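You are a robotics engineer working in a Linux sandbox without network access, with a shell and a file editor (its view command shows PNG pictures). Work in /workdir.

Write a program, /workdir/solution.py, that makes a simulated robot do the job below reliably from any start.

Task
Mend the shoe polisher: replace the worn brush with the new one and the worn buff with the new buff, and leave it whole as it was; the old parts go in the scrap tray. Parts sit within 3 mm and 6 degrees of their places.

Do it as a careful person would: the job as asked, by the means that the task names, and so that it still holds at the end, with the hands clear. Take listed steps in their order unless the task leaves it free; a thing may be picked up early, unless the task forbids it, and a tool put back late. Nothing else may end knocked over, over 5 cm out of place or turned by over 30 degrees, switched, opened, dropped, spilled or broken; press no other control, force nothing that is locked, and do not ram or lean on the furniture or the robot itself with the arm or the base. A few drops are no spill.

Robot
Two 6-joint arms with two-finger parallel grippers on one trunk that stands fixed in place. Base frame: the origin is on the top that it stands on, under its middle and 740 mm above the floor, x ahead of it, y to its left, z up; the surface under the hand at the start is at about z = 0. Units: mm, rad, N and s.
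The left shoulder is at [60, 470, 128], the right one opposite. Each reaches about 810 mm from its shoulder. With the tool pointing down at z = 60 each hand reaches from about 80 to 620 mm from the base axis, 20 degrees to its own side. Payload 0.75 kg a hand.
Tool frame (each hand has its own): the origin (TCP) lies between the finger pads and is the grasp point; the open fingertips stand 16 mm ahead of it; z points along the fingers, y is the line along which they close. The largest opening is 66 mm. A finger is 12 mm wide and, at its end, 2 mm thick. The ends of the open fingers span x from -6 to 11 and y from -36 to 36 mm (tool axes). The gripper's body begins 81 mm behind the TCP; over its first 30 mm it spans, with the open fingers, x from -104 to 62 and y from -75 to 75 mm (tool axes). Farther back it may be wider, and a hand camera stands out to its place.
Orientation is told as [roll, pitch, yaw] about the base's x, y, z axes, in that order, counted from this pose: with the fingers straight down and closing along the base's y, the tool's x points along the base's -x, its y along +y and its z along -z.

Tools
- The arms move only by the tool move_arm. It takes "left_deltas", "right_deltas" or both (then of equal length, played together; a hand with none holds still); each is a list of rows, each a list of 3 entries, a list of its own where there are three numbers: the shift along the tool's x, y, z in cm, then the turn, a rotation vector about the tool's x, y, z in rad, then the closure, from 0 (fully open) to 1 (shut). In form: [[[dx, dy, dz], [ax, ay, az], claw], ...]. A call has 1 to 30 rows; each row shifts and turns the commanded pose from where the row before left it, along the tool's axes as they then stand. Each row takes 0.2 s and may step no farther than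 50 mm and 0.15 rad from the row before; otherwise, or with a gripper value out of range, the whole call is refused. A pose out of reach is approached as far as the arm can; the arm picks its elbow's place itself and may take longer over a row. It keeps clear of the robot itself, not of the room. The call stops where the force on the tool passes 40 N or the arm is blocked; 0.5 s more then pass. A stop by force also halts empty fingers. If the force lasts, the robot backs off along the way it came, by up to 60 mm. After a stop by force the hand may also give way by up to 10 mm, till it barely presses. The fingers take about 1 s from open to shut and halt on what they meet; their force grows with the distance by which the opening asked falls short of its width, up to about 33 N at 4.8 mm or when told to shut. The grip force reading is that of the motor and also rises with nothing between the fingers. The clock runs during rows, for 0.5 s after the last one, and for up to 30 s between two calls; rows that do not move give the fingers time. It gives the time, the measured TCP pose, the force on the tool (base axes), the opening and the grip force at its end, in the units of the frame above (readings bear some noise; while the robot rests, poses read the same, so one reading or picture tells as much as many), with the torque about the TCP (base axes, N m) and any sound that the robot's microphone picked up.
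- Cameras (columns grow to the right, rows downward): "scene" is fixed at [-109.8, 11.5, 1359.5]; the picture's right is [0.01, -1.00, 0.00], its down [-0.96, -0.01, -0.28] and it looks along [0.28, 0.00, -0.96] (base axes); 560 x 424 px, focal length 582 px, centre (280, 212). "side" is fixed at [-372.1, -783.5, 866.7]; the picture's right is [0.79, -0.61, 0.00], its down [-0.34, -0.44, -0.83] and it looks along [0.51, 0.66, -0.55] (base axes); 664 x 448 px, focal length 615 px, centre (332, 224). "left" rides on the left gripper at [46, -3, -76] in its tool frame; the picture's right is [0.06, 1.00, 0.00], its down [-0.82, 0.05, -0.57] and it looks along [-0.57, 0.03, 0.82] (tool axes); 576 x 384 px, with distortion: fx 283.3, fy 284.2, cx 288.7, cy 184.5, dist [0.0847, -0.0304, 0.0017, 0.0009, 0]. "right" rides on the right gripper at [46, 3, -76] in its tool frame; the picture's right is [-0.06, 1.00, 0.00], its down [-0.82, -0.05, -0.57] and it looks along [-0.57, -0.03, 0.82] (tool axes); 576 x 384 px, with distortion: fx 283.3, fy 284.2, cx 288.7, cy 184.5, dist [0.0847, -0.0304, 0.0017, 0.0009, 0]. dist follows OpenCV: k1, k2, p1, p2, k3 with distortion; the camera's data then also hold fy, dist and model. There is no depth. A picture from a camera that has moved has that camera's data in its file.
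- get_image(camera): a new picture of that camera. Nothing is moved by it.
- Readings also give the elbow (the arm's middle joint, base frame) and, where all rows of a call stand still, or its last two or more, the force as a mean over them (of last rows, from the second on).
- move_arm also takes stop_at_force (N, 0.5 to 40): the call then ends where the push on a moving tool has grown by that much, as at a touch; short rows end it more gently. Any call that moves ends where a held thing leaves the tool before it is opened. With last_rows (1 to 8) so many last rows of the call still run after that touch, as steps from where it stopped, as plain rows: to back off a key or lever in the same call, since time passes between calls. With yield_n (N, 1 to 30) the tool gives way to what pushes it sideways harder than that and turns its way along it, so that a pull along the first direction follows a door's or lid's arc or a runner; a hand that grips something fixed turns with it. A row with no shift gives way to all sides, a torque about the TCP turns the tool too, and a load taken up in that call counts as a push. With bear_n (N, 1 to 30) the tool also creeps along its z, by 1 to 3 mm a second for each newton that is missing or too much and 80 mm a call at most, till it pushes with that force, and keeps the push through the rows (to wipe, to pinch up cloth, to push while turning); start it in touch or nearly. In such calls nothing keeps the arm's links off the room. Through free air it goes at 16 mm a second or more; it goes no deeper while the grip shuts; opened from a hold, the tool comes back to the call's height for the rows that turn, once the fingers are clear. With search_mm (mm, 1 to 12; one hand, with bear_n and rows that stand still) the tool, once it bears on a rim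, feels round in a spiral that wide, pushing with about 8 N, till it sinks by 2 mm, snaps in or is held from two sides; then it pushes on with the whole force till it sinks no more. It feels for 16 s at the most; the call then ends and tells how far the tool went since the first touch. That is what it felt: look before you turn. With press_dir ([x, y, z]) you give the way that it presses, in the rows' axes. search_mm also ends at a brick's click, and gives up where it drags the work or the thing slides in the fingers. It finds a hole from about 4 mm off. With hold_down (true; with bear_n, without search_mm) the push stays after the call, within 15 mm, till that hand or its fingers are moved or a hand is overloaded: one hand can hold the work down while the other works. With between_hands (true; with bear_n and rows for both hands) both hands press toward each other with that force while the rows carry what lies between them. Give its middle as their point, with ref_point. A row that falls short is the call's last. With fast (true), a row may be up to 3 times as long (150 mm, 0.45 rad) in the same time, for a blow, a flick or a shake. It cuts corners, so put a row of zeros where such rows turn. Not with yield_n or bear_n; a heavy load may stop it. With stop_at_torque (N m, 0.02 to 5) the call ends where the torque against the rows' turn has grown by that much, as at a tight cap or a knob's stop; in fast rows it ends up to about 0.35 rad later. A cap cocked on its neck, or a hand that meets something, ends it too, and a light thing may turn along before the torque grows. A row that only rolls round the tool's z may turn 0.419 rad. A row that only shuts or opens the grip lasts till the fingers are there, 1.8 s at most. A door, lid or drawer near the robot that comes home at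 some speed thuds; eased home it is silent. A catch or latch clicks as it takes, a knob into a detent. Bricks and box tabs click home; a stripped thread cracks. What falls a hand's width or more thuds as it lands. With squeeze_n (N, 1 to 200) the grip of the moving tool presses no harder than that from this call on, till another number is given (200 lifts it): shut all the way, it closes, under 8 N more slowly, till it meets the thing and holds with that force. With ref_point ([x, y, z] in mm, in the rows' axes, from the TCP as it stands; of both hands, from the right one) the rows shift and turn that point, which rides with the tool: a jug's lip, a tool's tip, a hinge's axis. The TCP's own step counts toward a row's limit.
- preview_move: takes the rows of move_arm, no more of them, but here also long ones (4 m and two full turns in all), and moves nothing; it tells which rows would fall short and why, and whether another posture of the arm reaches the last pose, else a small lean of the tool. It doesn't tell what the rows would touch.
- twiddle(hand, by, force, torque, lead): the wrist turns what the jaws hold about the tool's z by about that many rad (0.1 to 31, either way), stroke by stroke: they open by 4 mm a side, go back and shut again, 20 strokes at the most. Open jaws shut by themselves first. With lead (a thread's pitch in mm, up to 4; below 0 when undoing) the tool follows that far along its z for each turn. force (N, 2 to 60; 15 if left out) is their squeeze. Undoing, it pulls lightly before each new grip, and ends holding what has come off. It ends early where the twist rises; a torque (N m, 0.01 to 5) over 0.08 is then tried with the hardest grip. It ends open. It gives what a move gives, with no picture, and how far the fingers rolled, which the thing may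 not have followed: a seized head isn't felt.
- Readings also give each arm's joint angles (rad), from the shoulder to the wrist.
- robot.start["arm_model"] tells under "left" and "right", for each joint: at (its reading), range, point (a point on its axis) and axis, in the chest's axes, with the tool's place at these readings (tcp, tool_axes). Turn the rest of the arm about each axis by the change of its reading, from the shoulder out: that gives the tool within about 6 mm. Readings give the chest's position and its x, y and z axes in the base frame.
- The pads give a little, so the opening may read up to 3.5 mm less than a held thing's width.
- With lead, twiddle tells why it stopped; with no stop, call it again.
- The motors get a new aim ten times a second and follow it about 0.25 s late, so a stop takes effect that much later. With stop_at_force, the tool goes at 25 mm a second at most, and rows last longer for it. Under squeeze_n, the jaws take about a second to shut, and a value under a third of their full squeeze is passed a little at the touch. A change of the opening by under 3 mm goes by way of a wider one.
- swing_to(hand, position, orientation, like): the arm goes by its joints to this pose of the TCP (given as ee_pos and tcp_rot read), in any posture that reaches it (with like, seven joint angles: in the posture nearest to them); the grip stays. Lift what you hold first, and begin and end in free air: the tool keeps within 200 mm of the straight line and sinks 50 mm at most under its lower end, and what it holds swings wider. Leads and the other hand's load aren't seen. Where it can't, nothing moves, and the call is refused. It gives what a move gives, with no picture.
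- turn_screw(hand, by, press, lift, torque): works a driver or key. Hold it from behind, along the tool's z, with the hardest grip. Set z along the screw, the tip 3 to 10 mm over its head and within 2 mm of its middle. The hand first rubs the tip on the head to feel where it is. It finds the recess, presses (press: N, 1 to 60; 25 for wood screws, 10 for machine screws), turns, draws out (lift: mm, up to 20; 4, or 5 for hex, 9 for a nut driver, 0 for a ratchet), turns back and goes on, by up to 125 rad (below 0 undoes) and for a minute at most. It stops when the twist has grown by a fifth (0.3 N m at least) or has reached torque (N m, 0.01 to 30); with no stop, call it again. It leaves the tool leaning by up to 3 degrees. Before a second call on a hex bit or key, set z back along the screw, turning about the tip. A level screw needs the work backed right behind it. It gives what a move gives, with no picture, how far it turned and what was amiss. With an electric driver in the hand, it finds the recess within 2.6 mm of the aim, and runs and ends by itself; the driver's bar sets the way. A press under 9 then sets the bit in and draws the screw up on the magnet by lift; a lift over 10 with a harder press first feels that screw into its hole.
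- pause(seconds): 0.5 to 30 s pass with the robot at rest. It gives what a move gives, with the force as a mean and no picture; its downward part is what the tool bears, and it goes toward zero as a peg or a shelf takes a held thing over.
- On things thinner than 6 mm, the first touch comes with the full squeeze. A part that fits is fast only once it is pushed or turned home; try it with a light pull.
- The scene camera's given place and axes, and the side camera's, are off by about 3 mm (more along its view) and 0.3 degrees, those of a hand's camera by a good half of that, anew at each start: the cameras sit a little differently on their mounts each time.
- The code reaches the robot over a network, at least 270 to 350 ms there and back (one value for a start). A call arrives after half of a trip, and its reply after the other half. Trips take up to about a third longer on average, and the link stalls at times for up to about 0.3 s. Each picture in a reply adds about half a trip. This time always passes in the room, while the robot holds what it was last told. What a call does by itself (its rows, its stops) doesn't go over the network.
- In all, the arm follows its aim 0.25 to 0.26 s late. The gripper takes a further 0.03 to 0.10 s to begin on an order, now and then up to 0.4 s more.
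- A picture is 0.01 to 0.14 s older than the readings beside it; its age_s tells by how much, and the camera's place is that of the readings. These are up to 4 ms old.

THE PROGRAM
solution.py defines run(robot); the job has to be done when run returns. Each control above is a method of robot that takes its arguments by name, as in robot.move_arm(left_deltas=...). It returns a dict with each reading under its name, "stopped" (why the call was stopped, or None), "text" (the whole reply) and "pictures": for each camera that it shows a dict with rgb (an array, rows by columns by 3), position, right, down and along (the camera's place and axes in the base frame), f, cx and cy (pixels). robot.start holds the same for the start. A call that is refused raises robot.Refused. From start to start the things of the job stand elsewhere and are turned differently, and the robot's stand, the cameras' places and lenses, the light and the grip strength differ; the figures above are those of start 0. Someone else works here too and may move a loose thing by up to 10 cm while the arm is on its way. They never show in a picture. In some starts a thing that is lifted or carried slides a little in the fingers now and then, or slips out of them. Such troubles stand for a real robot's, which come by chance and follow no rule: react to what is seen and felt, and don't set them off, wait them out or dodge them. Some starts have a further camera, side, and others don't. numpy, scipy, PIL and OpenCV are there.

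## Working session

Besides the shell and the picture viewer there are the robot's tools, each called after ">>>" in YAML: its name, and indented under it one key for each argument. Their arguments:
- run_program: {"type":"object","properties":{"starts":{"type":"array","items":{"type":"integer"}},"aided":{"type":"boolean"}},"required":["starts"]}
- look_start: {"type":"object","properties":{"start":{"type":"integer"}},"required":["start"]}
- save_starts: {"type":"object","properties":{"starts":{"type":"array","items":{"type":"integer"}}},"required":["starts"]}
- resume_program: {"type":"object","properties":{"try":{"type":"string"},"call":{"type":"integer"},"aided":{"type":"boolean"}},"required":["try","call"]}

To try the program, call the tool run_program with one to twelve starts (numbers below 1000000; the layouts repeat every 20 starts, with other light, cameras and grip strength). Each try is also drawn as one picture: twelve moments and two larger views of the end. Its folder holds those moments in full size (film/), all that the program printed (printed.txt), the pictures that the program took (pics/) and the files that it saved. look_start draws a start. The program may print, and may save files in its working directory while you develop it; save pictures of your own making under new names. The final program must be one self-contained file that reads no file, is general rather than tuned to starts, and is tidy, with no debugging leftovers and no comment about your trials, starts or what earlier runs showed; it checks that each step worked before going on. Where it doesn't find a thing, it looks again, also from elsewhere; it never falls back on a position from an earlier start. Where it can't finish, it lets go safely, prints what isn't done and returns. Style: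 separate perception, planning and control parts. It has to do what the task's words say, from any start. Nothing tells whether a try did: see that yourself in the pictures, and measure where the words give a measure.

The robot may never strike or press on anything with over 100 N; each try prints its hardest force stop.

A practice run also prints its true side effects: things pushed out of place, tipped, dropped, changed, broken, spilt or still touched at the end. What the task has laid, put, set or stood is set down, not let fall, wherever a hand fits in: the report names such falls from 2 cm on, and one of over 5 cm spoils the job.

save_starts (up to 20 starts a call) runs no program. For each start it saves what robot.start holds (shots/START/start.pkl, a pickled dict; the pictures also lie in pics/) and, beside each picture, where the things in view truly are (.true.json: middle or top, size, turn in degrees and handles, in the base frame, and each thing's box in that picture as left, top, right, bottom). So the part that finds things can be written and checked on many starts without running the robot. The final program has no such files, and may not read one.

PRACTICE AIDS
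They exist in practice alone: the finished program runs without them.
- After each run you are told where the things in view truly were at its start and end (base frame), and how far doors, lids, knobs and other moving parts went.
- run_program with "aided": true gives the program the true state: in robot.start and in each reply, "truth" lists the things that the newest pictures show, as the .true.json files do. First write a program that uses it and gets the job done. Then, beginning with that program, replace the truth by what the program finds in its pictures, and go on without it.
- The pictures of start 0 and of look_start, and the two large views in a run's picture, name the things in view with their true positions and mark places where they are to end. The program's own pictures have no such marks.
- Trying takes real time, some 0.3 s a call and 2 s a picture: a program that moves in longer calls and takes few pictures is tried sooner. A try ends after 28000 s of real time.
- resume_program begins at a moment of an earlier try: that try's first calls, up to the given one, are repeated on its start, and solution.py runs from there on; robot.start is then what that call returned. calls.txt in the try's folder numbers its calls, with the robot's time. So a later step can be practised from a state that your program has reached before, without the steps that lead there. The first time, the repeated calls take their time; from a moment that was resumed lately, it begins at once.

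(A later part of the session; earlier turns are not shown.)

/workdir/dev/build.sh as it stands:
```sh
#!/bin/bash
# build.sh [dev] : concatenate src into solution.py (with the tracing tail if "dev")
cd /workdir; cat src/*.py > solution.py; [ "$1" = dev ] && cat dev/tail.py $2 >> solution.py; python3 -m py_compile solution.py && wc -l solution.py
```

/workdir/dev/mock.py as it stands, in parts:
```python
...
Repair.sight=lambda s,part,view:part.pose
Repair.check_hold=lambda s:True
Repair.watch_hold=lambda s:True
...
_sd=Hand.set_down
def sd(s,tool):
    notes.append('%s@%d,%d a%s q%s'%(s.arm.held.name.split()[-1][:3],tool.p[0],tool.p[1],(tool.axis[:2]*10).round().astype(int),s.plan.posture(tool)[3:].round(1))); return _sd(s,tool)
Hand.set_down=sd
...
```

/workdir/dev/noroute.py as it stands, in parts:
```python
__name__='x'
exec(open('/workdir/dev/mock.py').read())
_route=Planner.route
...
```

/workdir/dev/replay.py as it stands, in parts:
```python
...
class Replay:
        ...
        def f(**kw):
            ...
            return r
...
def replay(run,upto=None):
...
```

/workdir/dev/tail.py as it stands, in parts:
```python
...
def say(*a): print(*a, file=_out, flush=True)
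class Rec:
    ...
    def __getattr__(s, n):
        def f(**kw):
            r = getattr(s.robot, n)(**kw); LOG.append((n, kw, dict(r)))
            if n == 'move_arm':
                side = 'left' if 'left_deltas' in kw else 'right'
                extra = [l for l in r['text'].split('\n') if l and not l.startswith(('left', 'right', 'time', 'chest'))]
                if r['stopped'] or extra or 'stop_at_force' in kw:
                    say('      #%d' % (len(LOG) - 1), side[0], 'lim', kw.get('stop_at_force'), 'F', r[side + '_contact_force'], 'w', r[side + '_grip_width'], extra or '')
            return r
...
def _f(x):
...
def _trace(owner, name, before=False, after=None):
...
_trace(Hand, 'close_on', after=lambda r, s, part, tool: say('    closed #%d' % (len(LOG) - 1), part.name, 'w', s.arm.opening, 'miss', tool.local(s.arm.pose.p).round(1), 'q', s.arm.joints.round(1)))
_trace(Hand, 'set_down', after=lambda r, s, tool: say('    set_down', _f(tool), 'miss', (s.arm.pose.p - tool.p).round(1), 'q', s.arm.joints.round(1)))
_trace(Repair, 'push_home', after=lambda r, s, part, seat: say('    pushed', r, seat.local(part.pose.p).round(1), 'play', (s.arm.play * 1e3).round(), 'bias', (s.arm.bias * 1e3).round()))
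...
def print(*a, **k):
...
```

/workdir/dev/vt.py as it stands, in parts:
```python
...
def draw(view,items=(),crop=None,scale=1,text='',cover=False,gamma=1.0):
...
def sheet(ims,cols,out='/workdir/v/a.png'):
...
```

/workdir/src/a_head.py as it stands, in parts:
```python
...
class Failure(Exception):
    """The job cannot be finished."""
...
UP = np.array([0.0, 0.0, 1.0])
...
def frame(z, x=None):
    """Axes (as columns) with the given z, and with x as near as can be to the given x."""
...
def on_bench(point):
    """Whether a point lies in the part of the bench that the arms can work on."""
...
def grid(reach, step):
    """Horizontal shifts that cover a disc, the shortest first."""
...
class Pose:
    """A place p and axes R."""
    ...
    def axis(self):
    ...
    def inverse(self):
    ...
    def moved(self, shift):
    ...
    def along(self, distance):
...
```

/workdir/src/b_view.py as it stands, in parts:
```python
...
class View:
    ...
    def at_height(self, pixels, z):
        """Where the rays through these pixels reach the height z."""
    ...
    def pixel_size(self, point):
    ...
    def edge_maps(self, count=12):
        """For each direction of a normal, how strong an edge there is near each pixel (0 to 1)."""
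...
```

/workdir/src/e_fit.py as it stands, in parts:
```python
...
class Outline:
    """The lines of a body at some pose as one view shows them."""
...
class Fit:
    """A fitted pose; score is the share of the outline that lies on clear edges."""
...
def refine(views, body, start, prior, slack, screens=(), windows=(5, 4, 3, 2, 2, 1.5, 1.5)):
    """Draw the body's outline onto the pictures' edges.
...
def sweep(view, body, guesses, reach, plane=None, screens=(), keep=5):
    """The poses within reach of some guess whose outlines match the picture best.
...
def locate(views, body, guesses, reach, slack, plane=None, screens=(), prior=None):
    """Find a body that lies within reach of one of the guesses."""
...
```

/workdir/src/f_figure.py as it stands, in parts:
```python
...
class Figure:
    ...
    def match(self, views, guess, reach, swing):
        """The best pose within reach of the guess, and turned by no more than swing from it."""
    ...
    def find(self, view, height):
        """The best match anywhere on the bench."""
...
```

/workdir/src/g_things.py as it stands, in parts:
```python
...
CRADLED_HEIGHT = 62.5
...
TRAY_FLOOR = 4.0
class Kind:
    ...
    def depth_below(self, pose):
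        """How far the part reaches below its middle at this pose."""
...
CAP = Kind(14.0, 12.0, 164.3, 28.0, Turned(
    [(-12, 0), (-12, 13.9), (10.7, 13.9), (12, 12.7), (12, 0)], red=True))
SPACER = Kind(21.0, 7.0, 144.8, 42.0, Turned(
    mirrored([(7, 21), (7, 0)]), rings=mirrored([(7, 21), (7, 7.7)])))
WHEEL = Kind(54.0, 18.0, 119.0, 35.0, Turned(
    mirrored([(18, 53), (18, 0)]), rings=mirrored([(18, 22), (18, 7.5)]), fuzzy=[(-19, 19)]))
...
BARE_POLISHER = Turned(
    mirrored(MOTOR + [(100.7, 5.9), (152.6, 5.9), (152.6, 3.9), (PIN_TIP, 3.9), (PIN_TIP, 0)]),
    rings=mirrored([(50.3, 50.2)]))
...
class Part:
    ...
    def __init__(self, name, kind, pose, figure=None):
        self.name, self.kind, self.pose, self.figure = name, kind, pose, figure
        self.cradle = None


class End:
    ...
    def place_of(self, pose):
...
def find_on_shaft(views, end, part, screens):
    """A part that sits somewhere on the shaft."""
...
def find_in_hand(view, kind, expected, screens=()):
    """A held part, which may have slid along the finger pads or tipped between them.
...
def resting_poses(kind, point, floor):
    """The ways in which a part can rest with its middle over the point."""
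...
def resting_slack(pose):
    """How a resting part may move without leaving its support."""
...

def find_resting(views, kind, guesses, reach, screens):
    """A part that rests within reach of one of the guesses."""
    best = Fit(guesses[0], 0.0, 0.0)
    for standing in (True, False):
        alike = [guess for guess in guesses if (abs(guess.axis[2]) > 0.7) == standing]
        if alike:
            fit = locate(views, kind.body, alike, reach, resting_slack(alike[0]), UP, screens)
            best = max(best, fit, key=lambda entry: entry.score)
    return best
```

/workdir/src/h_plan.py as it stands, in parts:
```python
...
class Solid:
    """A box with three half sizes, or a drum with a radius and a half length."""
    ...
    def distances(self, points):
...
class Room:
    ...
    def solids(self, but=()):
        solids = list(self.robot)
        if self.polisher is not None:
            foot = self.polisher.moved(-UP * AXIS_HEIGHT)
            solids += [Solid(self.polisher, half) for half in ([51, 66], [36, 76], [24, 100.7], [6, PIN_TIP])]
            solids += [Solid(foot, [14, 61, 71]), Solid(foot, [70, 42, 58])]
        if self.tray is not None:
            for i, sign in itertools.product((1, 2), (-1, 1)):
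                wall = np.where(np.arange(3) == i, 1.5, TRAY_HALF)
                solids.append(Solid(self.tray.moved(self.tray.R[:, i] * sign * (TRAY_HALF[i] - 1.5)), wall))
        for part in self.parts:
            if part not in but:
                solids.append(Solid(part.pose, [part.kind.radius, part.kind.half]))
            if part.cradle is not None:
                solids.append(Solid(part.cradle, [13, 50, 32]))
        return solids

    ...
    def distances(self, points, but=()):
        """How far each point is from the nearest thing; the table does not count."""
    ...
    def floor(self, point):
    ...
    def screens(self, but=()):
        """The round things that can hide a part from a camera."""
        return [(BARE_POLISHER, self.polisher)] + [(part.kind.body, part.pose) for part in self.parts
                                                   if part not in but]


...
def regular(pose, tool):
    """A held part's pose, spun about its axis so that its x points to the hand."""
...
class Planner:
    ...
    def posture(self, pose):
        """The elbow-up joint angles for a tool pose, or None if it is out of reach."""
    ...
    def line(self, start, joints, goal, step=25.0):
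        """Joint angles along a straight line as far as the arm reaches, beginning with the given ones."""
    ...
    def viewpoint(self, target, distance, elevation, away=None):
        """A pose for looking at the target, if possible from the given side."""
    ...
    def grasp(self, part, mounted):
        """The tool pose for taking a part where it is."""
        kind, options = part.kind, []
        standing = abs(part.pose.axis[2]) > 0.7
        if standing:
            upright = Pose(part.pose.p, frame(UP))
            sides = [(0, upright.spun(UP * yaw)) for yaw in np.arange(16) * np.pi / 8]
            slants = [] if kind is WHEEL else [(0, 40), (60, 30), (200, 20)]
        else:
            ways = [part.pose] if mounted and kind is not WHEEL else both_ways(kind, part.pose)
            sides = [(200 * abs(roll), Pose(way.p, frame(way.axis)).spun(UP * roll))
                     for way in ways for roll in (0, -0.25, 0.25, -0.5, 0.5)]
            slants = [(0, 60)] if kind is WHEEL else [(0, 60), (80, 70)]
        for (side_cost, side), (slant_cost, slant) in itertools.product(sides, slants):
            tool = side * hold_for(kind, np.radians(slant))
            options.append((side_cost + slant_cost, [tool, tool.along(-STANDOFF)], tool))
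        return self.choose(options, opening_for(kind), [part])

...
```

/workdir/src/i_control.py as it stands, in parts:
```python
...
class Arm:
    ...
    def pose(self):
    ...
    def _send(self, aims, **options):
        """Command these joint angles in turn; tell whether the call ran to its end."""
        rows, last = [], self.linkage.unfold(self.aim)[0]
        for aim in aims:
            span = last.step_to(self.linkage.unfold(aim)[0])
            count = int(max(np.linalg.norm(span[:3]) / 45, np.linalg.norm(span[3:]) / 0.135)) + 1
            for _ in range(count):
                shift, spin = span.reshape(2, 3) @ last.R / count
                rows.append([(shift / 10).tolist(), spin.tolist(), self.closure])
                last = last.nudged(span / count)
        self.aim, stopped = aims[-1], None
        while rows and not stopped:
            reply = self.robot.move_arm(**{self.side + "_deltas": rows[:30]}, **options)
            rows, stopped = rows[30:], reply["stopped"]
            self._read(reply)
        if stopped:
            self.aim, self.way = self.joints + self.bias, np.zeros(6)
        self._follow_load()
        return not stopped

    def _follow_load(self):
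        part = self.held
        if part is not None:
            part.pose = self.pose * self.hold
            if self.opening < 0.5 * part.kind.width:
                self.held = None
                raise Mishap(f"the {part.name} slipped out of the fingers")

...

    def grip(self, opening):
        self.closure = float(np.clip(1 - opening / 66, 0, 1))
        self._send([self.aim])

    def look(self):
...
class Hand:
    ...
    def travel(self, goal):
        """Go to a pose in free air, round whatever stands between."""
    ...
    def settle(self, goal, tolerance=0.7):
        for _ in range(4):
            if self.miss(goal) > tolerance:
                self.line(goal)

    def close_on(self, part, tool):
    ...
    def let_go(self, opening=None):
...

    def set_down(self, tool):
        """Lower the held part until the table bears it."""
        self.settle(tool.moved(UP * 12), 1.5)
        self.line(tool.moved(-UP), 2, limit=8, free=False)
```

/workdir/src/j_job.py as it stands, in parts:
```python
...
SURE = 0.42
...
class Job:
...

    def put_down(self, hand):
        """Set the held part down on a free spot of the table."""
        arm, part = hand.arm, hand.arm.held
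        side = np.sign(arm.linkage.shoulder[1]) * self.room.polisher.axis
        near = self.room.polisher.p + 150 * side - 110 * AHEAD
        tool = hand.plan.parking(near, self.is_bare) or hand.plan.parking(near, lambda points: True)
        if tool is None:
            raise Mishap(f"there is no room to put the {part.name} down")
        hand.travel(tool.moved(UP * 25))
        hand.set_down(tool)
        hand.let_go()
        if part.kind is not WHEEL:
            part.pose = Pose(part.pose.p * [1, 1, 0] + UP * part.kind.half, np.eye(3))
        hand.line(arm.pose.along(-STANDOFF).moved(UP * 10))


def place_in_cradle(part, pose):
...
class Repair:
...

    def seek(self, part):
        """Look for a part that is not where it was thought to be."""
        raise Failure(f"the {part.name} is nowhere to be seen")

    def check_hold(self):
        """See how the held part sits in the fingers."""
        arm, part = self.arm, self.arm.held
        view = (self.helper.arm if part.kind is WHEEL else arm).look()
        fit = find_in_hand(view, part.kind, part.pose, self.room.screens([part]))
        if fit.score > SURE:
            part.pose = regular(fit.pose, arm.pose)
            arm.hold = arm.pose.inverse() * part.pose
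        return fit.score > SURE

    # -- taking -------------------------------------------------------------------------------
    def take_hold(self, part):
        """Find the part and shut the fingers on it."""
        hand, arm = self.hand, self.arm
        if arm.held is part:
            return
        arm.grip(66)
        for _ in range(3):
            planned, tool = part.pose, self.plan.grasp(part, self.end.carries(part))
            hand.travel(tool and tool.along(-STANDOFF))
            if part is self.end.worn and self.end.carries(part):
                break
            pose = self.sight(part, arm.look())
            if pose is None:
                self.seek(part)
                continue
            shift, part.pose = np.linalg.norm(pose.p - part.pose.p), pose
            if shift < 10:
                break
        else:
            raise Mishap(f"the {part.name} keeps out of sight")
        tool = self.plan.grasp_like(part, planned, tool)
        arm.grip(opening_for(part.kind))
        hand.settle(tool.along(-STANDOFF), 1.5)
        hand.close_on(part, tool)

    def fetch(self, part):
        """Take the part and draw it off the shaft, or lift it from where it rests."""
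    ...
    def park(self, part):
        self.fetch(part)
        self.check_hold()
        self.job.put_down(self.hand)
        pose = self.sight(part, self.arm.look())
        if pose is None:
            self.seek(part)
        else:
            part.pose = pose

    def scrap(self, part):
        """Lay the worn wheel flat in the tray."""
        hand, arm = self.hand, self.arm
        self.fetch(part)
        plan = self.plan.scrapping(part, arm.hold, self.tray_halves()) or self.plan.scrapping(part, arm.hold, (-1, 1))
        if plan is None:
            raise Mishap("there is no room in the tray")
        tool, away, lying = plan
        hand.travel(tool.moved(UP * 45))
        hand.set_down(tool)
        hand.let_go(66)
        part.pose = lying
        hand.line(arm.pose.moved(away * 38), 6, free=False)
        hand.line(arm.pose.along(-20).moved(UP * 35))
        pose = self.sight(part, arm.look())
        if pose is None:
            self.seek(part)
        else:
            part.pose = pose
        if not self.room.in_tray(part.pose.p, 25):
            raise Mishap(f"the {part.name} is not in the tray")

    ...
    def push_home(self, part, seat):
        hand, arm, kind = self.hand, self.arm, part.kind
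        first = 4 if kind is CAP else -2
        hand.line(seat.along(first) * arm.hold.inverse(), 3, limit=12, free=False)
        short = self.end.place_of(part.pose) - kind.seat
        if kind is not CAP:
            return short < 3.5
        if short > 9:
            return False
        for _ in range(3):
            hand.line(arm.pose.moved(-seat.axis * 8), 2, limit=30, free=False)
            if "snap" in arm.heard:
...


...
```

```bash
cd /workdir && cat > dev/ed.py <<'EOF'
def sub(f,a,b):
    s=open('/workdir/src/'+f).read(); assert s.count(a)==1,(f,a,s.count(a)); open('/workdir/src/'+f,'w').write(s.replace(a,b))
def between(f,a,b,new):
    s=open('/workdir/src/'+f).read(); assert s.count(a)==1,(f,a,s.count(a)); i=s.index(a); j=s.index(b,i+1) if b else len(s)
    open('/workdir/src/'+f,'w').write(s[:i]+new+s[j:])
EOF
python3 - <<'EOF'
exec(open('/workdir/dev/ed.py').read())
sub('g_things.py',"        self.cradle = None\n","        self.cradle, self.lost = None, False\n")
between('g_things.py',"def find_resting(",None,'''def find_resting(views, kind, guesses, reach, screens):
    """A part that rests within reach of one of the guesses."""
    best = Fit(guesses[0], 0.0, 0.0)
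    for standing in (True, False):
        alike = [guess for guess in guesses if (abs(guess.axis[2]) > 0.7) == standing]
        if alike:
            fit = locate(views, kind.body, alike, reach, resting_slack(alike[0]), UP, screens)
            best = max(best, fit, key=lambda entry: entry.score)
    return best


def find_strays(view, kind, floor, screens):
    """The fits of a part anywhere in the picture, the best first; floor gives the height of the ground."""
    edges = cv2.blur(view.edge_maps().max(0), (9, 9)) * (view.covered == 0)
    starts = []
    for v, u in itertools.product(range(24, view.height, 48), range(24, view.width, 48)):
        place = view.at_height([[u, v]], kind.half)[0]
        size = view.pixel_size(place)
        if on_bench(place) and size < 1.6 and edges[v - 24:v + 24, u - 24:u + 24].max() > 0.2:
            starts += sweep(view, kind.body, resting_poses(kind, place, floor(place)), 30 * size, UP, screens, 2)
    fits = [refine([view], kind.body, start, start, resting_slack(start), screens) for start in starts]
    return sorted((fit for fit in fits if fit.length > 45), key=lambda fit: -fit.score)
''')
sub('i_control.py',"""                self.held = None
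                raise""","""                self.held, part.lost = None, True
                raise""")
sub('i_control.py',"""        if stopped:
            self.aim""","""        if stopped or "bear_n" in options:
            self.aim""")
sub('i_control.py','''    def grip(self, opening):
''','''    def feel_in(self, direction):
        """Press this way, feel round for a hole and push into it."""
        self._send([self.aim], bear_n=10, search_mm=3, press_dir=(direction @ self.pose.R).tolist())

    def grip(self, opening):
''')
between('i_control.py',"    def set_down(self, tool):",None,'''    def set_down(self, floor):
        """Lower the held part until the ground, at this height, bears it."""
        arm, part = self.arm, self.arm.held
        tool = arm.pose.moved(UP * (floor + part.kind.depth_below(part.pose) - part.pose.p[2]))
        self.settle(tool.moved(UP * 12), 1.5)
        self.line(tool.moved(-UP), 2, limit=8, free=False)
''')
sub('h_plan.py',"upright = Pose(part.pose.p, frame(UP))","upright = Pose(part.pose.p, frame(part.pose.axis * np.sign(part.pose.axis[2])))")
sub('j_job.py',"""        hand.travel(tool.moved(UP * 25))
        hand.set_down(tool)
""","""        hand.travel(tool.moved(UP * 25))
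        if part.kind is not WHEEL:
            self.check_hold(arm, arm)
        hand.set_down(0.0)
""")
between('j_job.py',"    def check_hold(self):","    # -- taking","")
sub('j_job.py','''    def put_down(self, hand):
''','''    def check_hold(self, arm, watcher):
        """See, with the watching arm's camera, how the part sits in the arm's fingers."""
        part = arm.held
        fit = find_in_hand(watcher.look(), part.kind, part.pose, self.room.screens([part]))
        if fit.score > SURE:
            part.pose = regular(fit.pose, arm.pose)
            arm.hold = arm.pose.inverse() * part.pose

    def put_down(self, hand):
''')
sub('j_job.py',"""        self.fetch(part)
        self.check_hold()
        self.job.put_down""","""        self.fetch(part)
        self.job.put_down""")
sub('j_job.py',"            self.check_hold()\n","            self.job.check_hold(arm, self.helper.arm if kind is WHEEL else arm)\n")
sub('j_job.py',"""        hand.set_down(tool)
        hand.let_go(66)""","""        hand.settle(tool.moved(UP * 30), 2.0)
        hand.set_down(TRAY_FLOOR)
        hand.let_go(66)""")
sub('j_job.py',"        hand.travel(tool.moved(UP * 45))\n","        hand.travel(tool.moved(UP * 45))\n")
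between('j_job.py',"    def seek(self, part):","    # -- taking",'''    def seek(self, part):
        """Look for a part that is not where it was thought to be."""
        part.lost, tried = True, []
        if self.seek_on_shaft(part):
            return
        for view in self.views_round(part.pose.p * [1, 1, 0]):
            for guess in self.candidates(part, view):
                if all(np.linalg.norm(guess.p - place) > 12 for place in tried):
                    tried.append(guess.p)
                    if self.confirm(part, guess, view):
                        return
        raise Failure(f"the {part.name} is nowhere to be seen")

    def view_of(self, target, distance, elevation, away=None):
        """A picture of the target from the working hand, or None if it cannot get there."""
        try:
            self.hand.travel(self.plan.viewpoint(target, distance, elevation, away))
        except Mishap:
            return None
        return self.arm.look()

    def views_round(self, place):
        """Pictures of the table, from over this place outward."""
        for shift in grid(450, 170):
            if on_bench(place + shift):
                view = self.view_of(place + shift, 270, 1.2)
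                if view is not None:
                    yield view

    def seek_on_shaft(self, part):
        end = self.end
        if Solid(end.pose.along(150), [30, 45]).distances(part.pose.p) > 0:
            return False
        view = self.view_of(end.pose.along(160).p, 170, 0.8, end.pose.axis)
        fit = view and find_on_shaft([view], end, part, self.room.screens([part]))
        if fit and fit.score > SURE:
            part.pose, part.lost = fit.pose, False
        return not part.lost

    def candidates(self, part, view):
        """Poses at which the view may show a lost part."""
        room, poses = self.room, []
        if part.figure is not None:
            fit = part.figure.find(view, CRADLED_HEIGHT)
            poses += [fit.pose] if fit.score > SURE else []
        for fit in find_strays(view, part.kind, room.floor, room.screens([part])):
            if fit.score > SURE and room.distances(fit.pose.p[None], [part])[0] > 5:
                poses.append(fit.pose)
        return poses[:3]

    def confirm(self, part, guess, first_view):
        """Take a close look at a place where the lost part may be."""
        view = self.view_of(guess.p, 130 + 1.5 * part.kind.radius, 0.95)
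        if view is None:
            return False
        if guess.p[2] == CRADLED_HEIGHT:
            fit = part.figure.match([first_view, view], guess, 20, 0.3)
            if fit.score > SURE:
                place_in_cradle(part, fit.pose)
        else:
            guesses = [guess] + resting_poses(part.kind, guess.p, self.room.floor(guess.p))
            fit = find_resting([first_view, view], part.kind, guesses, 20, self.room.screens([part]))
        if fit.score > SURE:
            part.pose, part.lost = fit.pose, False
        return not part.lost

''')
sub('j_job.py',"""        for _ in range(3):
            planned, tool""","""        for _ in range(4):
            if part.lost:
                self.seek(part)
            planned, tool""")
sub('j_job.py',"""                self.seek(part)
                continue
""","""                part.lost = True
                continue
""")
sub('j_job.py',"""        if kind is not CAP:
            return short < 3.5
""","""        if kind is WHEEL and 3.5 < short < 54:
            arm.feel_in(-seat.axis)
            hand.line(seat.along(first) * arm.hold.inverse(), 3, limit=12, free=False)
            short = self.end.place_of(part.pose) - kind.seat
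        if kind is not CAP:
            return short < 3.5
""")
sub('h_plan.py',"""            if part not in but:
                solids""","""            if part not in but and not part.lost:
                solids""")
sub('h_plan.py',"""                                                   if part not in but]""","""                                                   if part not in but and not part.lost]""")
s=open('/workdir/dev/tail.py').read()
s=s.replace("""_trace(Hand, 'set_down', after=lambda r, s, tool: say('    set_down', _f(tool), 'miss', (s.arm.pose.p - tool.p).round(1), 'q', s.arm.joints.round(1)))""",
"""_trace(Hand, 'set_down', after=lambda r, s, floor: say('    set_down', _f(s.arm.held.pose), 'gap %.1f' % (s.arm.held.pose.p[2] - s.arm.held.kind.depth_below(s.arm.held.pose) - floor), 'q', s.arm.joints.round(1)))
_trace(_G, 'find_strays', after=lambda r, view, *a: say('    strays #%d' % view.call, *[_f(f) for f in r[:3]]))
_trace(Repair, 'confirm', after=lambda r, s, part, guess, v: say('    confirm', r, _f(guess)))""")
s=s.replace("extra or '')","[l.replace('the force on the tool changed by as much as was asked', 'FORCE').split('; the commanded')[0] for l in extra] or '')")
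open('/workdir/dev/tail.py','w').write(s)
s=open('/workdir/dev/mock.py').read()
s=s.replace("Repair.check_hold=lambda s:True","Job.check_hold=lambda s,*a:True")
s=s.replace("def sd(s,tool):\n","def sd(s,floor):\n    tool=s.arm.pose\n").replace("return _sd(s,tool)","return _sd(s,floor)").replace("s.plan.posture(tool)[3:]","s.arm.joints[3:]")
open('/workdir/dev/mock.py','w').write(s)
EOF
python3 dev/mock.py 5; cat > dev/t2.py <<'EOF'
exec(open('/workdir/dev/replay.py').read())
V,pol=pickle.load(open('/workdir/v/V14.pkl','rb')); ims=[]
for c,k in ((318,SPACER),(318,CAP),(305,SPACER),(149,CAP),(149,SPACER),(265,WHEEL),(280,CAP),(119,SPACER)):
    v=V[c]; t=time.time(); fs=find_strays(v,k,lambda p:0,[(BARE_POLISHER,pol)]); print(c,k.radius,'%.1fs'%(time.time()-t),len(fs),[(round(f.score,2),round(f.length),f.pose.p.round().tolist()) for f in fs[:4]])
    ims.append(draw(v,[Outline(v,k.body,f.pose).pixels for f in fs[:4]],scale=0.72,text=str(c),gamma=0.8))
sheet(ims,4)
EOF
python3 dev/t2.py
```

```text
layout 5 [235.  25.] [array([279., 282.]), array([ 286., -353.])] survey [9, 9]
   180 calls 1346 rows 18s cap@91,226 a[6 0] q[-0.7  1.1 -0.7] | spa@41,151 a[ 6 -3] q[-0.9  0.9 -1. ] | bru@404,100 a[ 0 -7] q[ 1.   0.8 -0. ] | cap@119,-180 a[6 3] q[-1.1  0.8 -1. ] | spa@41,-255 a[6 0] q[-0.6  1.2 -0.6] | buf@405,-50 a[0 7] q[0.9 0.8 0.1]
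318 21.0 2.0s 98 [(0.77, 379, [240.0, -261.0, 7.0]), (0.77, 379, [240.0, -261.0, 7.0]), (0.44, 220, [172.0, -174.0, 21.0]), (0.43, 216, [171.0, -174.0, 21.0])]
318 14.0 1.4s 95 [(0.77, 189, [152.0, -180.0, 12.0]), (0.36, 198, [152.0, -181.0, 14.0]), (0.32, 173, [148.0, -172.0, 14.0]), (0.31, 166, [150.0, -172.0, 14.0])]
305 21.0 1.9s 76 [(0.88, 408, [278.0, -231.0, 8.0]), (0.86, 448, [278.0, -231.0, 8.0]), (0.86, 448, [278.0, -231.0, 8.0]), (0.86, 448, [278.0, -231.0, 8.0])]
149 14.0 1.1s 74 [(0.85, 202, [151.0, 224.0, 11.0]), (0.84, 202, [151.0, 224.0, 11.0]), (0.84, 202, [151.0, 224.0, 11.0]), (0.15, 227, [153.0, 222.0, 14.0])]
149 21.0 1.7s 76 [(0.27, 383, [130.0, 224.0, 21.0]), (0.27, 383, [130.0, 224.0, 21.0]), (0.26, 381, [130.0, 227.0, 21.0]), (0.25, 391, [130.0, 222.0, 21.0])]
265 54.0 1.5s 68 [(0.84, 132, [643.0, -129.0, 54.0]), (0.75, 179, [457.0, 98.0, 18.0]), (0.75, 179, [457.0, 99.0, 18.0]), (0.75, 179, [456.0, 98.0, 18.0])]
280 14.0 0.4s 38 [(0.82, 98, [151.0, -181.0, 12.0]), (0.82, 98, [151.0, -181.0, 12.0]), (0.74, 95, [152.0, -178.0, 14.0]), (0.73, 95, [152.0, -178.0, 14.0])]
119 21.0 0.5s 32 [(0.46, 104, [404.0, 330.0, 21.0]), (0.41, 155, [419.0, 122.0, 21.0]), (0.4, 158, [148.0, 206.0, 21.0]), (0.38, 166, [158.0, 220.0, 21.0])]
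```

```bash
cd /workdir && sed -i 's/if fit.score > SURE and room.distances(fit.pose.p\[None\]/if fit.score > 0.5 and room.distances(fit.pose.p[None]/' src/j_job.py && dev/build.sh dev
```

```text
1925 solution.py
```

>>> run_program:
  starts: [0,1,2,3,5,10,11,18]
  aided: true

```text
start 0: the program ran to its end; ended at 630 s after 303 calls; force stops 0; side effects: none; picture: runs/015_start0/film.png
truly, at the start (base frame, mm): new brush middle [403.0, 326.0, 63.0], turned 5.0 degrees; shaft spacer middle [235.0, 170.0, 95.0], turned 90.0 degrees; new buff middle [274.0, -289.0, 63.0], turned 31.0 degrees; shaft spacer middle [235.0, -120.0, 95.0], turned -90.0 degrees; end cap middle [235.0, 190.0, 95.0], turned 90.0 degrees; end cap middle [235.0, -140.0, 95.0], turned 90.0 degrees; worn brush middle [235.0, 144.0, 95.0], turned 90.0 degrees; worn buff middle [235.0, -94.0, 95.0], turned -90.0 degrees; scrap tray top [405.0, 25.0, 4.0], turned -90.0 degrees; scrap tray middle [405.0, 25.0, 15.0], turned -90.0 degrees; wheel cradle middle [403.0, 326.0, 13.0], turned -85.0 degrees; wheel cradle middle [274.0, -289.0, 13.0], turned -59.0 degrees; leaflet middle [584.0, 25.0, 133.0], turned -90.0 degrees; shoe nozzle middle [301.0, 535.0, 43.0], turned -90.0 degrees; short air tube middle [410.0, 535.0, 45.0], turned -90.0 degrees
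truly, at the end (base frame, mm): new brush middle [235.0, 144.0, 95.0], turned 0.0 degrees; shaft spacer middle [235.0, 169.0, 95.0], turned 0.0 degrees; new buff middle [235.0, -94.0, 95.0], turned -178.0 degrees; shaft spacer middle [235.0, -119.0, 95.0], turned 0.0 degrees; end cap middle [235.0, 190.0, 95.0], turned 180.0 degrees; end cap middle [235.0, -140.0, 95.0], turned 0.0 degrees; worn brush middle [405.0, 94.0, 22.0], turned 91.0 degrees; worn buff middle [406.0, -50.0, 22.0], turned 91.0 degrees; scrap tray top [405.0, 25.0, 4.0], turned -90.0 degrees; shoe nozzle middle [301.0, 535.0, 43.0], turned -90.0 degrees; short air tube middle [410.0, 535.0, 45.0], turned -90.0 degrees; shoe nozzle middle [301.0, 615.0, 43.0], turned -90.0 degrees; long air tube middle [410.0, 615.0, 70.0], turned -90.0 degrees; timer knob middle [195.0, 535.0, 9.0], turned -90.0 degrees; wheel cradle middle [274.0, -289.0, 13.0], turned -59.0 degrees; wheel cradle middle [403.0, 326.0, 13.0], turned -85.0 degrees

start 1: the program ran to its end; ended at 633 s after 312 calls; force stops 0; side effects: none; picture: runs/015_start1/film.png
truly, at the start (base frame, mm): new brush middle [387.0, 355.0, 63.0], turned -18.0 degrees; shaft spacer middle [285.0, 170.0, 95.0], turned 90.0 degrees; new buff middle [498.0, -277.0, 63.0], turned -14.0 degrees; shaft spacer middle [285.0, -120.0, 95.0], turned -90.0 degrees; end cap middle [285.0, 190.0, 95.0], turned 90.0 degrees; end cap middle [285.0, -140.0, 95.0], turned 90.0 degrees; worn brush middle [285.0, 144.0, 95.0], turned 90.0 degrees; worn buff middle [285.0, -94.0, 95.0], turned -90.0 degrees; scrap tray top [455.0, 25.0, 4.0], turned -90.0 degrees; scrap tray middle [455.0, 25.0, 15.0], turned -90.0 degrees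; wheel cradle middle [387.0, 355.0, 13.0], turned -108.0 degrees; wheel cradle middle [498.0, -277.0, 13.0], turned -104.0 degrees; leaflet middle [638.0, 62.0, 133.0], turned -90.0 degrees
truly, at the end (base frame, mm): new brush middle [285.0, 144.0, 95.0], turned 180.0 degrees; shaft spacer middle [285.0, 169.0, 95.0], turned -180.0 degrees; new buff middle [285.0, -94.0, 95.0], turned 0.0 degrees; shaft spacer middle [285.0, -119.0, 95.0], turned 0.0 degrees; end cap middle [285.0, 190.0, 95.0], turned 0.0 degrees; end cap middle [285.0, -140.0, 95.0], turned 0.0 degrees; worn brush middle [456.0, 93.0, 22.0], turned 91.0 degrees; worn buff middle [458.0, -43.0, 22.0], turned 90.0 degrees; scrap tray top [455.0, 25.0, 4.0], turned -90.0 degrees; shoe nozzle middle [351.0, 535.0, 43.0], turned -90.0 degrees; shoe nozzle middle [351.0, 615.0, 43.0], turned -90.0 degrees; timer knob middle [245.0, 535.0, 9.0], turned -90.0 degrees; wheel cradle middle [387.0, 355.0, 13.0], turned -108.0 degrees; short air tube middle [460.0, 535.0, 45.0], turned -90.0 degrees; scent cartridge middle [245.0, 615.0, 20.0], turned -90.0 degrees; wheel cradle middle [498.0, -277.0, 13.0], turned -104.0 degrees

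start 2: the program ran to its end; ended at 547 s after 282 calls; force stops 0; side effects: none; picture: runs/015_start2/film.png
truly, at the start (base frame, mm): new brush middle [349.0, 215.0, 63.0], turned -23.0 degrees; shaft spacer middle [235.0, 120.0, 95.0], turned 90.0 degrees; new buff middle [355.0, -244.0, 63.0], turned -13.0 degrees; shaft spacer middle [235.0, -170.0, 95.0], turned -90.0 degrees; end cap middle [235.0, 140.0, 95.0], turned 90.0 degrees; end cap middle [235.0, -190.0, 95.0], turned 90.0 degrees; worn brush middle [235.0, 94.0, 95.0], turned 90.0 degrees; worn buff middle [235.0, -144.0, 95.0], turned -90.0 degrees; scrap tray top [405.0, -25.0, 4.0], turned -90.0 degrees; wheel cradle middle [349.0, 215.0, 13.0], turned -113.0 degrees; scrap tray middle [405.0, -25.0, 15.0], turned -90.0 degrees; wheel cradle middle [355.0, -244.0, 13.0], turned -103.0 degrees; leaflet middle [586.0, -39.0, 133.0], turned -90.0 degrees; shoe nozzle middle [301.0, 485.0, 43.0], turned -90.0 degrees
truly, at the end (base frame, mm): new brush middle [235.0, 94.0, 95.0], turned 0.0 degrees; shaft spacer middle [235.0, 119.0, 95.0], turned 0.0 degrees; new buff middle [355.0, -244.0, 63.0], turned -13.0 degrees; shaft spacer middle [203.0, -303.0, 7.0], turned 120.0 degrees; end cap middle [235.0, 140.0, 95.0], turned -180.0 degrees; end cap middle [94.0, -224.0, 12.0], turned 0.0 degrees; worn brush middle [407.0, -96.0, 22.0], turned 90.0 degrees; worn buff middle [407.0, 85.0, 38.0], turned 91.0 degrees; scrap tray top [405.0, -29.0, 4.0], turned -90.0 degrees; shoe nozzle middle [301.0, 485.0, 43.0], turned -90.0 degrees; shoe nozzle middle [301.0, 565.0, 43.0], turned -90.0 degrees; short air tube middle [410.0, 485.0, 45.0], turned -90.0 degrees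; long air tube middle [410.0, 565.0, 70.0], turned -90.0 degrees; timer knob middle [195.0, 485.0, 9.0], turned -90.0 degrees; scent cartridge middle [195.0, 565.0, 20.0], turned -90.0 degrees; wheel cradle middle [355.0, -244.0, 13.0], turned -103.0 degrees
Trying again: the worn buff is not in the tray.
Trying again: no pose was found that the arm can take.
Trying again: no pose was found that the arm can take.
Trying again: no pose was found that the arm can take.
Trying again: no pose was found that the arm can take.
Trying again: no pose was found that the arm can take.
Not done: replacing the buff, because the worn buff could not be handled.

start 3: the program ran to its end; ended at 668 s after 332 calls; force stops 0; side effects: none; picture: runs/015_start3/film.png
truly, at the start (base frame, mm): new brush middle [225.0, 252.0, 63.0], turned 40.0 degrees; shaft spacer middle [235.0, 70.0, 95.0], turned 90.0 degrees; new buff middle [315.0, -390.0, 63.0], turned 37.0 degrees; shaft spacer middle [235.0, -220.0, 95.0], turned -90.0 degrees; end cap middle [235.0, 90.0, 95.0], turned 90.0 degrees; end cap middle [235.0, -240.0, 95.0], turned 90.0 degrees; worn brush middle [235.0, 44.0, 95.0], turned 90.0 degrees; worn buff middle [235.0, -194.0, 95.0], turned -90.0 degrees; scrap tray top [405.0, -75.0, 4.0], turned -90.0 degrees; scrap tray middle [405.0, -75.0, 15.0], turned -90.0 degrees; wheel cradle middle [225.0, 252.0, 13.0], turned -50.0 degrees; wheel cradle middle [315.0, -390.0, 13.0], turned -53.0 degrees; leaflet middle [592.0, -72.0, 133.0], turned -91.0 degrees
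truly, at the end (base frame, mm): new brush middle [235.0, 44.0, 95.0], turned -180.0 degrees; new buff middle [235.0, -194.0, 95.0], turned -180.0 degrees; shaft spacer middle [235.0, -219.0, 95.0], turned 0.0 degrees; end cap middle [235.0, 90.0, 95.0], turned 180.0 degrees; end cap middle [235.0, -240.0, 95.0], turned 180.0 degrees; worn brush middle [408.0, -5.0, 22.0], turned 90.0 degrees; worn buff middle [406.0, -148.0, 22.0], turned 89.0 degrees; scrap tray top [405.0, -75.0, 4.0], turned -90.0 degrees; shoe nozzle middle [301.0, 435.0, 43.0], turned -90.0 degrees; shoe nozzle middle [301.0, 515.0, 43.0], turned -90.0 degrees; short air tube middle [410.0, 435.0, 45.0], turned -90.0 degrees; wheel cradle middle [315.0, -390.0, 13.0], turned -53.0 degrees; scent cartridge middle [195.0, 515.0, 20.0], turned -90.0 degrees; timer knob middle [195.0, 435.0, 9.0], turned -90.0 degrees; wheel cradle middle [225.0, 252.0, 13.0], turned -50.0 degrees; shoe dryer base middle [300.0, 745.0, 38.0], turned -90.0 degrees
Trying again: the fingers did not get hold of the brush spacer.

start 5: the program ran to its end; ended at 696 s after 343 calls; force stops 0; side effects: none; picture: runs/015_start5/film.png
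truly, at the start (base frame, mm): new brush middle [279.0, 282.0, 63.0], turned -38.0 degrees; shaft spacer middle [235.0, 170.0, 95.0], turned 90.0 degrees; new buff middle [286.0, -353.0, 63.0], turned -20.0 degrees; shaft spacer middle [235.0, -120.0, 95.0], turned -90.0 degrees; end cap middle [235.0, 190.0, 95.0], turned 90.0 degrees; end cap middle [235.0, -140.0, 95.0], turned 90.0 degrees; worn brush middle [235.0, 144.0, 95.0], turned 90.0 degrees; worn buff middle [235.0, -94.0, 95.0], turned -90.0 degrees; scrap tray top [405.0, 25.0, 4.0], turned -90.0 degrees; wheel cradle middle [279.0, 282.0, 13.0], turned -128.0 degrees; scrap tray middle [405.0, 25.0, 15.0], turned -90.0 degrees; leaflet middle [584.0, 25.0, 133.0], turned -90.0 degrees; wheel cradle middle [286.0, -353.0, 13.0], turned -110.0 degrees; shoe nozzle middle [301.0, 535.0, 43.0], turned -90.0 degrees; short air tube middle [410.0, 535.0, 45.0], turned -90.0 degrees
truly, at the end (base frame, mm): new brush middle [235.0, 144.0, 95.0], turned 0.0 degrees; shaft spacer middle [235.0, 169.0, 95.0], turned -180.0 degrees; new buff middle [235.0, -94.0, 95.0], turned -177.0 degrees; shaft spacer middle [235.0, -119.0, 95.0], turned 0.0 degrees; end cap middle [235.0, 190.0, 95.0], turned 180.0 degrees; end cap middle [235.0, -140.0, 95.0], turned 0.0 degrees; worn brush middle [408.0, 92.0, 22.0], turned 92.0 degrees; worn buff middle [409.0, -51.0, 22.0], turned 89.0 degrees; scrap tray top [405.0, 25.0, 4.0], turned -90.0 degrees; shoe nozzle middle [301.0, 535.0, 43.0], turned -90.0 degrees; short air tube middle [410.0, 535.0, 45.0], turned -90.0 degrees; wheel cradle middle [286.0, -353.0, 13.0], turned -110.0 degrees; shoe nozzle middle [301.0, 615.0, 43.0], turned -90.0 degrees; long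 air tube middle [410.0, 615.0, 70.0], turned -90.0 degrees; timer knob middle [195.0, 535.0, 9.0], turned -90.0 degrees; wheel cradle middle [278.0, 284.0, 13.0], turned -128.0 degrees
Trying again: there is no free route.

start 10: the program ran to its end; ended at 19 s after 5 calls; force stops 0; side effects: none; picture: runs/015_start10/film.png
truly, at the start (base frame, mm): new brush middle [324.0, 235.0, 63.0], turned -3.0 degrees; shaft spacer middle [285.0, 20.0, 95.0], turned 90.0 degrees; new buff middle [351.0, -415.0, 63.0], turned 34.0 degrees; shaft spacer middle [285.0, -270.0, 95.0], turned -90.0 degrees; end cap middle [285.0, 40.0, 95.0], turned 90.0 degrees; end cap middle [285.0, -290.0, 95.0], turned 90.0 degrees; worn brush middle [285.0, -6.0, 95.0], turned 90.0 degrees; worn buff middle [285.0, -244.0, 95.0], turned -90.0 degrees; scrap tray top [339.0, 28.0, 4.0], turned -19.0 degrees; scrap tray middle [339.0, 28.0, 15.0], turned -19.0 degrees; wheel cradle middle [351.0, -415.0, 13.0], turned -56.0 degrees; wheel cradle middle [324.0, 235.0, 13.0], turned -93.0 degrees; leaflet middle [622.0, -116.0, 133.0], turned -91.0 degrees; shoe nozzle middle [351.0, 385.0, 43.0], turned -90.0 degrees; timer knob middle [245.0, 385.0, 9.0], turned -90.0 degrees; short air tube middle [460.0, 385.0, 45.0], turned -90.0 degrees
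truly, at the end (base frame, mm): new brush middle [324.0, 235.0, 63.0], turned -3.0 degrees; shaft spacer middle [285.0, 20.0, 95.0], turned 90.0 degrees; new buff middle [351.0, -415.0, 63.0], turned 34.0 degrees; shaft spacer middle [285.0, -270.0, 95.0], turned -90.0 degrees; end cap middle [285.0, 40.0, 95.0], turned 90.0 degrees; end cap middle [285.0, -290.0, 95.0], turned 90.0 degrees; worn brush middle [285.0, -6.0, 95.0], turned 90.0 degrees; worn buff middle [285.0, -244.0, 95.0], turned -90.0 degrees; scrap tray top [339.0, 28.0, 4.0], turned -19.0 degrees; shoe nozzle middle [351.0, 465.0, 43.0], turned -90.0 degrees; shoe nozzle middle [351.0, 385.0, 43.0], turned -90.0 degrees; scent cartridge middle [245.0, 465.0, 20.0], turned -90.0 degrees; long air tube middle [460.0, 465.0, 70.0], turned -90.0 degrees; timer knob middle [245.0, 385.0, 9.0], turned -90.0 degrees; wheel cradle middle [351.0, -415.0, 13.0], turned -56.0 degrees; short air tube middle [460.0, 385.0, 45.0], turned -90.0 degrees
Not done: replacing the brush and replacing the buff, because the arm was held up on its way.

start 11: the program ran to its end; ended at 654 s after 333 calls; force stops 1, the hardest at 40 N; side effects: none; picture: runs/015_start11/film.png
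truly, at the start (base frame, mm): new brush middle [191.0, 312.0, 63.0], turned -34.0 degrees; shaft spacer middle [185.0, 170.0, 95.0], turned 90.0 degrees; new buff middle [215.0, -196.0, 63.0], turned -1.0 degrees; shaft spacer middle [185.0, -120.0, 95.0], turned -90.0 degrees; end cap middle [185.0, 190.0, 95.0], turned 90.0 degrees; end cap middle [185.0, -140.0, 95.0], turned 90.0 degrees; worn brush middle [185.0, 144.0, 95.0], turned 90.0 degrees; worn buff middle [185.0, -94.0, 95.0], turned -90.0 degrees; scrap tray top [329.0, 73.0, 4.0], turned 82.0 degrees; wheel cradle middle [191.0, 312.0, 13.0], turned -124.0 degrees; leaflet middle [541.0, 103.0, 133.0], turned -90.0 degrees; short air tube middle [360.0, 535.0, 45.0], turned -90.0 degrees; shoe nozzle middle [251.0, 535.0, 43.0], turned -90.0 degrees; scrap tray middle [329.0, 73.0, 15.0], turned 82.0 degrees; long air tube middle [360.0, 615.0, 70.0], turned -90.0 degrees; timer knob middle [145.0, 535.0, 9.0], turned -90.0 degrees
truly, at the end (base frame, mm): new brush middle [185.0, 144.0, 95.0], turned -1.0 degrees; shaft spacer middle [185.0, 169.0, 95.0], turned 180.0 degrees; new buff middle [185.0, -94.0, 95.0], turned 180.0 degrees; shaft spacer middle [185.0, -119.0, 95.0], turned 0.0 degrees; end cap middle [185.0, 190.0, 95.0], turned 0.0 degrees; end cap middle [185.0, -140.0, 95.0], turned 0.0 degrees; worn brush middle [342.0, 130.0, 22.0], turned 83.0 degrees; worn buff middle [313.0, 9.0, 22.0], turned 105.0 degrees; scrap tray top [329.0, 73.0, 4.0], turned 82.0 degrees; shoe nozzle middle [251.0, 535.0, 43.0], turned -90.0 degrees; short air tube middle [360.0, 535.0, 45.0], turned -90.0 degrees; long air tube middle [360.0, 615.0, 70.0], turned -90.0 degrees; shoe nozzle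 middle [251.0, 615.0, 43.0], turned -90.0 degrees; wheel cradle middle [191.0, 312.0, 13.0], turned -124.0 degrees; timer knob middle [145.0, 535.0, 9.0], turned -90.0 degrees; wheel cradle middle [214.0, -222.0, 13.0], turned -91.0 degrees
Trying again: the buff cap is not in its place.

start 18: the program ran to its end; ended at 731 s after 352 calls; force stops 0; side effects: none; picture: runs/015_start18/film.png
truly, at the start (base frame, mm): new brush middle [258.0, 146.0, 63.0], turned 2.0 degrees; shaft spacer middle [235.0, 70.0, 95.0], turned 90.0 degrees; new buff middle [295.0, -421.0, 63.0], turned -4.0 degrees; shaft spacer middle [235.0, -220.0, 95.0], turned -90.0 degrees; end cap middle [235.0, 90.0, 95.0], turned 90.0 degrees; end cap middle [235.0, -240.0, 95.0], turned 90.0 degrees; worn brush middle [235.0, 44.0, 95.0], turned 90.0 degrees; worn buff middle [235.0, -194.0, 95.0], turned -90.0 degrees; scrap tray top [405.0, -75.0, 4.0], turned -90.0 degrees; long air tube middle [410.0, 515.0, 70.0], turned -90.0 degrees; short air tube middle [410.0, 435.0, 45.0], turned -90.0 degrees; shoe nozzle middle [301.0, 435.0, 43.0], turned -90.0 degrees; shoe nozzle middle [301.0, 515.0, 43.0], turned -90.0 degrees; scrap tray middle [405.0, -75.0, 15.0], turned -90.0 degrees; scent cartridge middle [195.0, 515.0, 20.0], turned -90.0 degrees; timer knob middle [195.0, 435.0, 9.0], turned -90.0 degrees
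truly, at the end (base frame, mm): new brush middle [235.0, 44.0, 95.0], turned 180.0 degrees; shaft spacer middle [235.0, 69.0, 95.0], turned 0.0 degrees; new buff middle [235.0, -194.0, 95.0], turned 180.0 degrees; shaft spacer middle [235.0, -220.0, 95.0], turned 180.0 degrees; end cap middle [235.0, 90.0, 95.0], turned 180.0 degrees; end cap middle [235.0, -240.0, 95.0], turned 0.0 degrees; worn brush middle [407.0, -13.0, 22.0], turned 91.0 degrees; worn buff middle [412.0, -154.0, 22.0], turned 67.0 degrees; scrap tray top [405.0, -75.0, 4.0], turned -90.0 degrees; shoe nozzle middle [301.0, 435.0, 43.0], turned -90.0 degrees; shoe nozzle middle [301.0, 515.0, 43.0], turned -90.0 degrees; long air tube middle [410.0, 515.0, 70.0], turned -90.0 degrees; short air tube middle [410.0, 435.0, 45.0], turned -90.0 degrees; wheel cradle middle [295.0, -421.0, 13.0], turned -94.0 degrees; scent cartridge middle [195.0, 515.0, 20.0], turned -90.0 degrees; timer knob middle [195.0, 435.0, 9.0], turned -90.0 degrees
Trying again: the arm was held up on its way.
```

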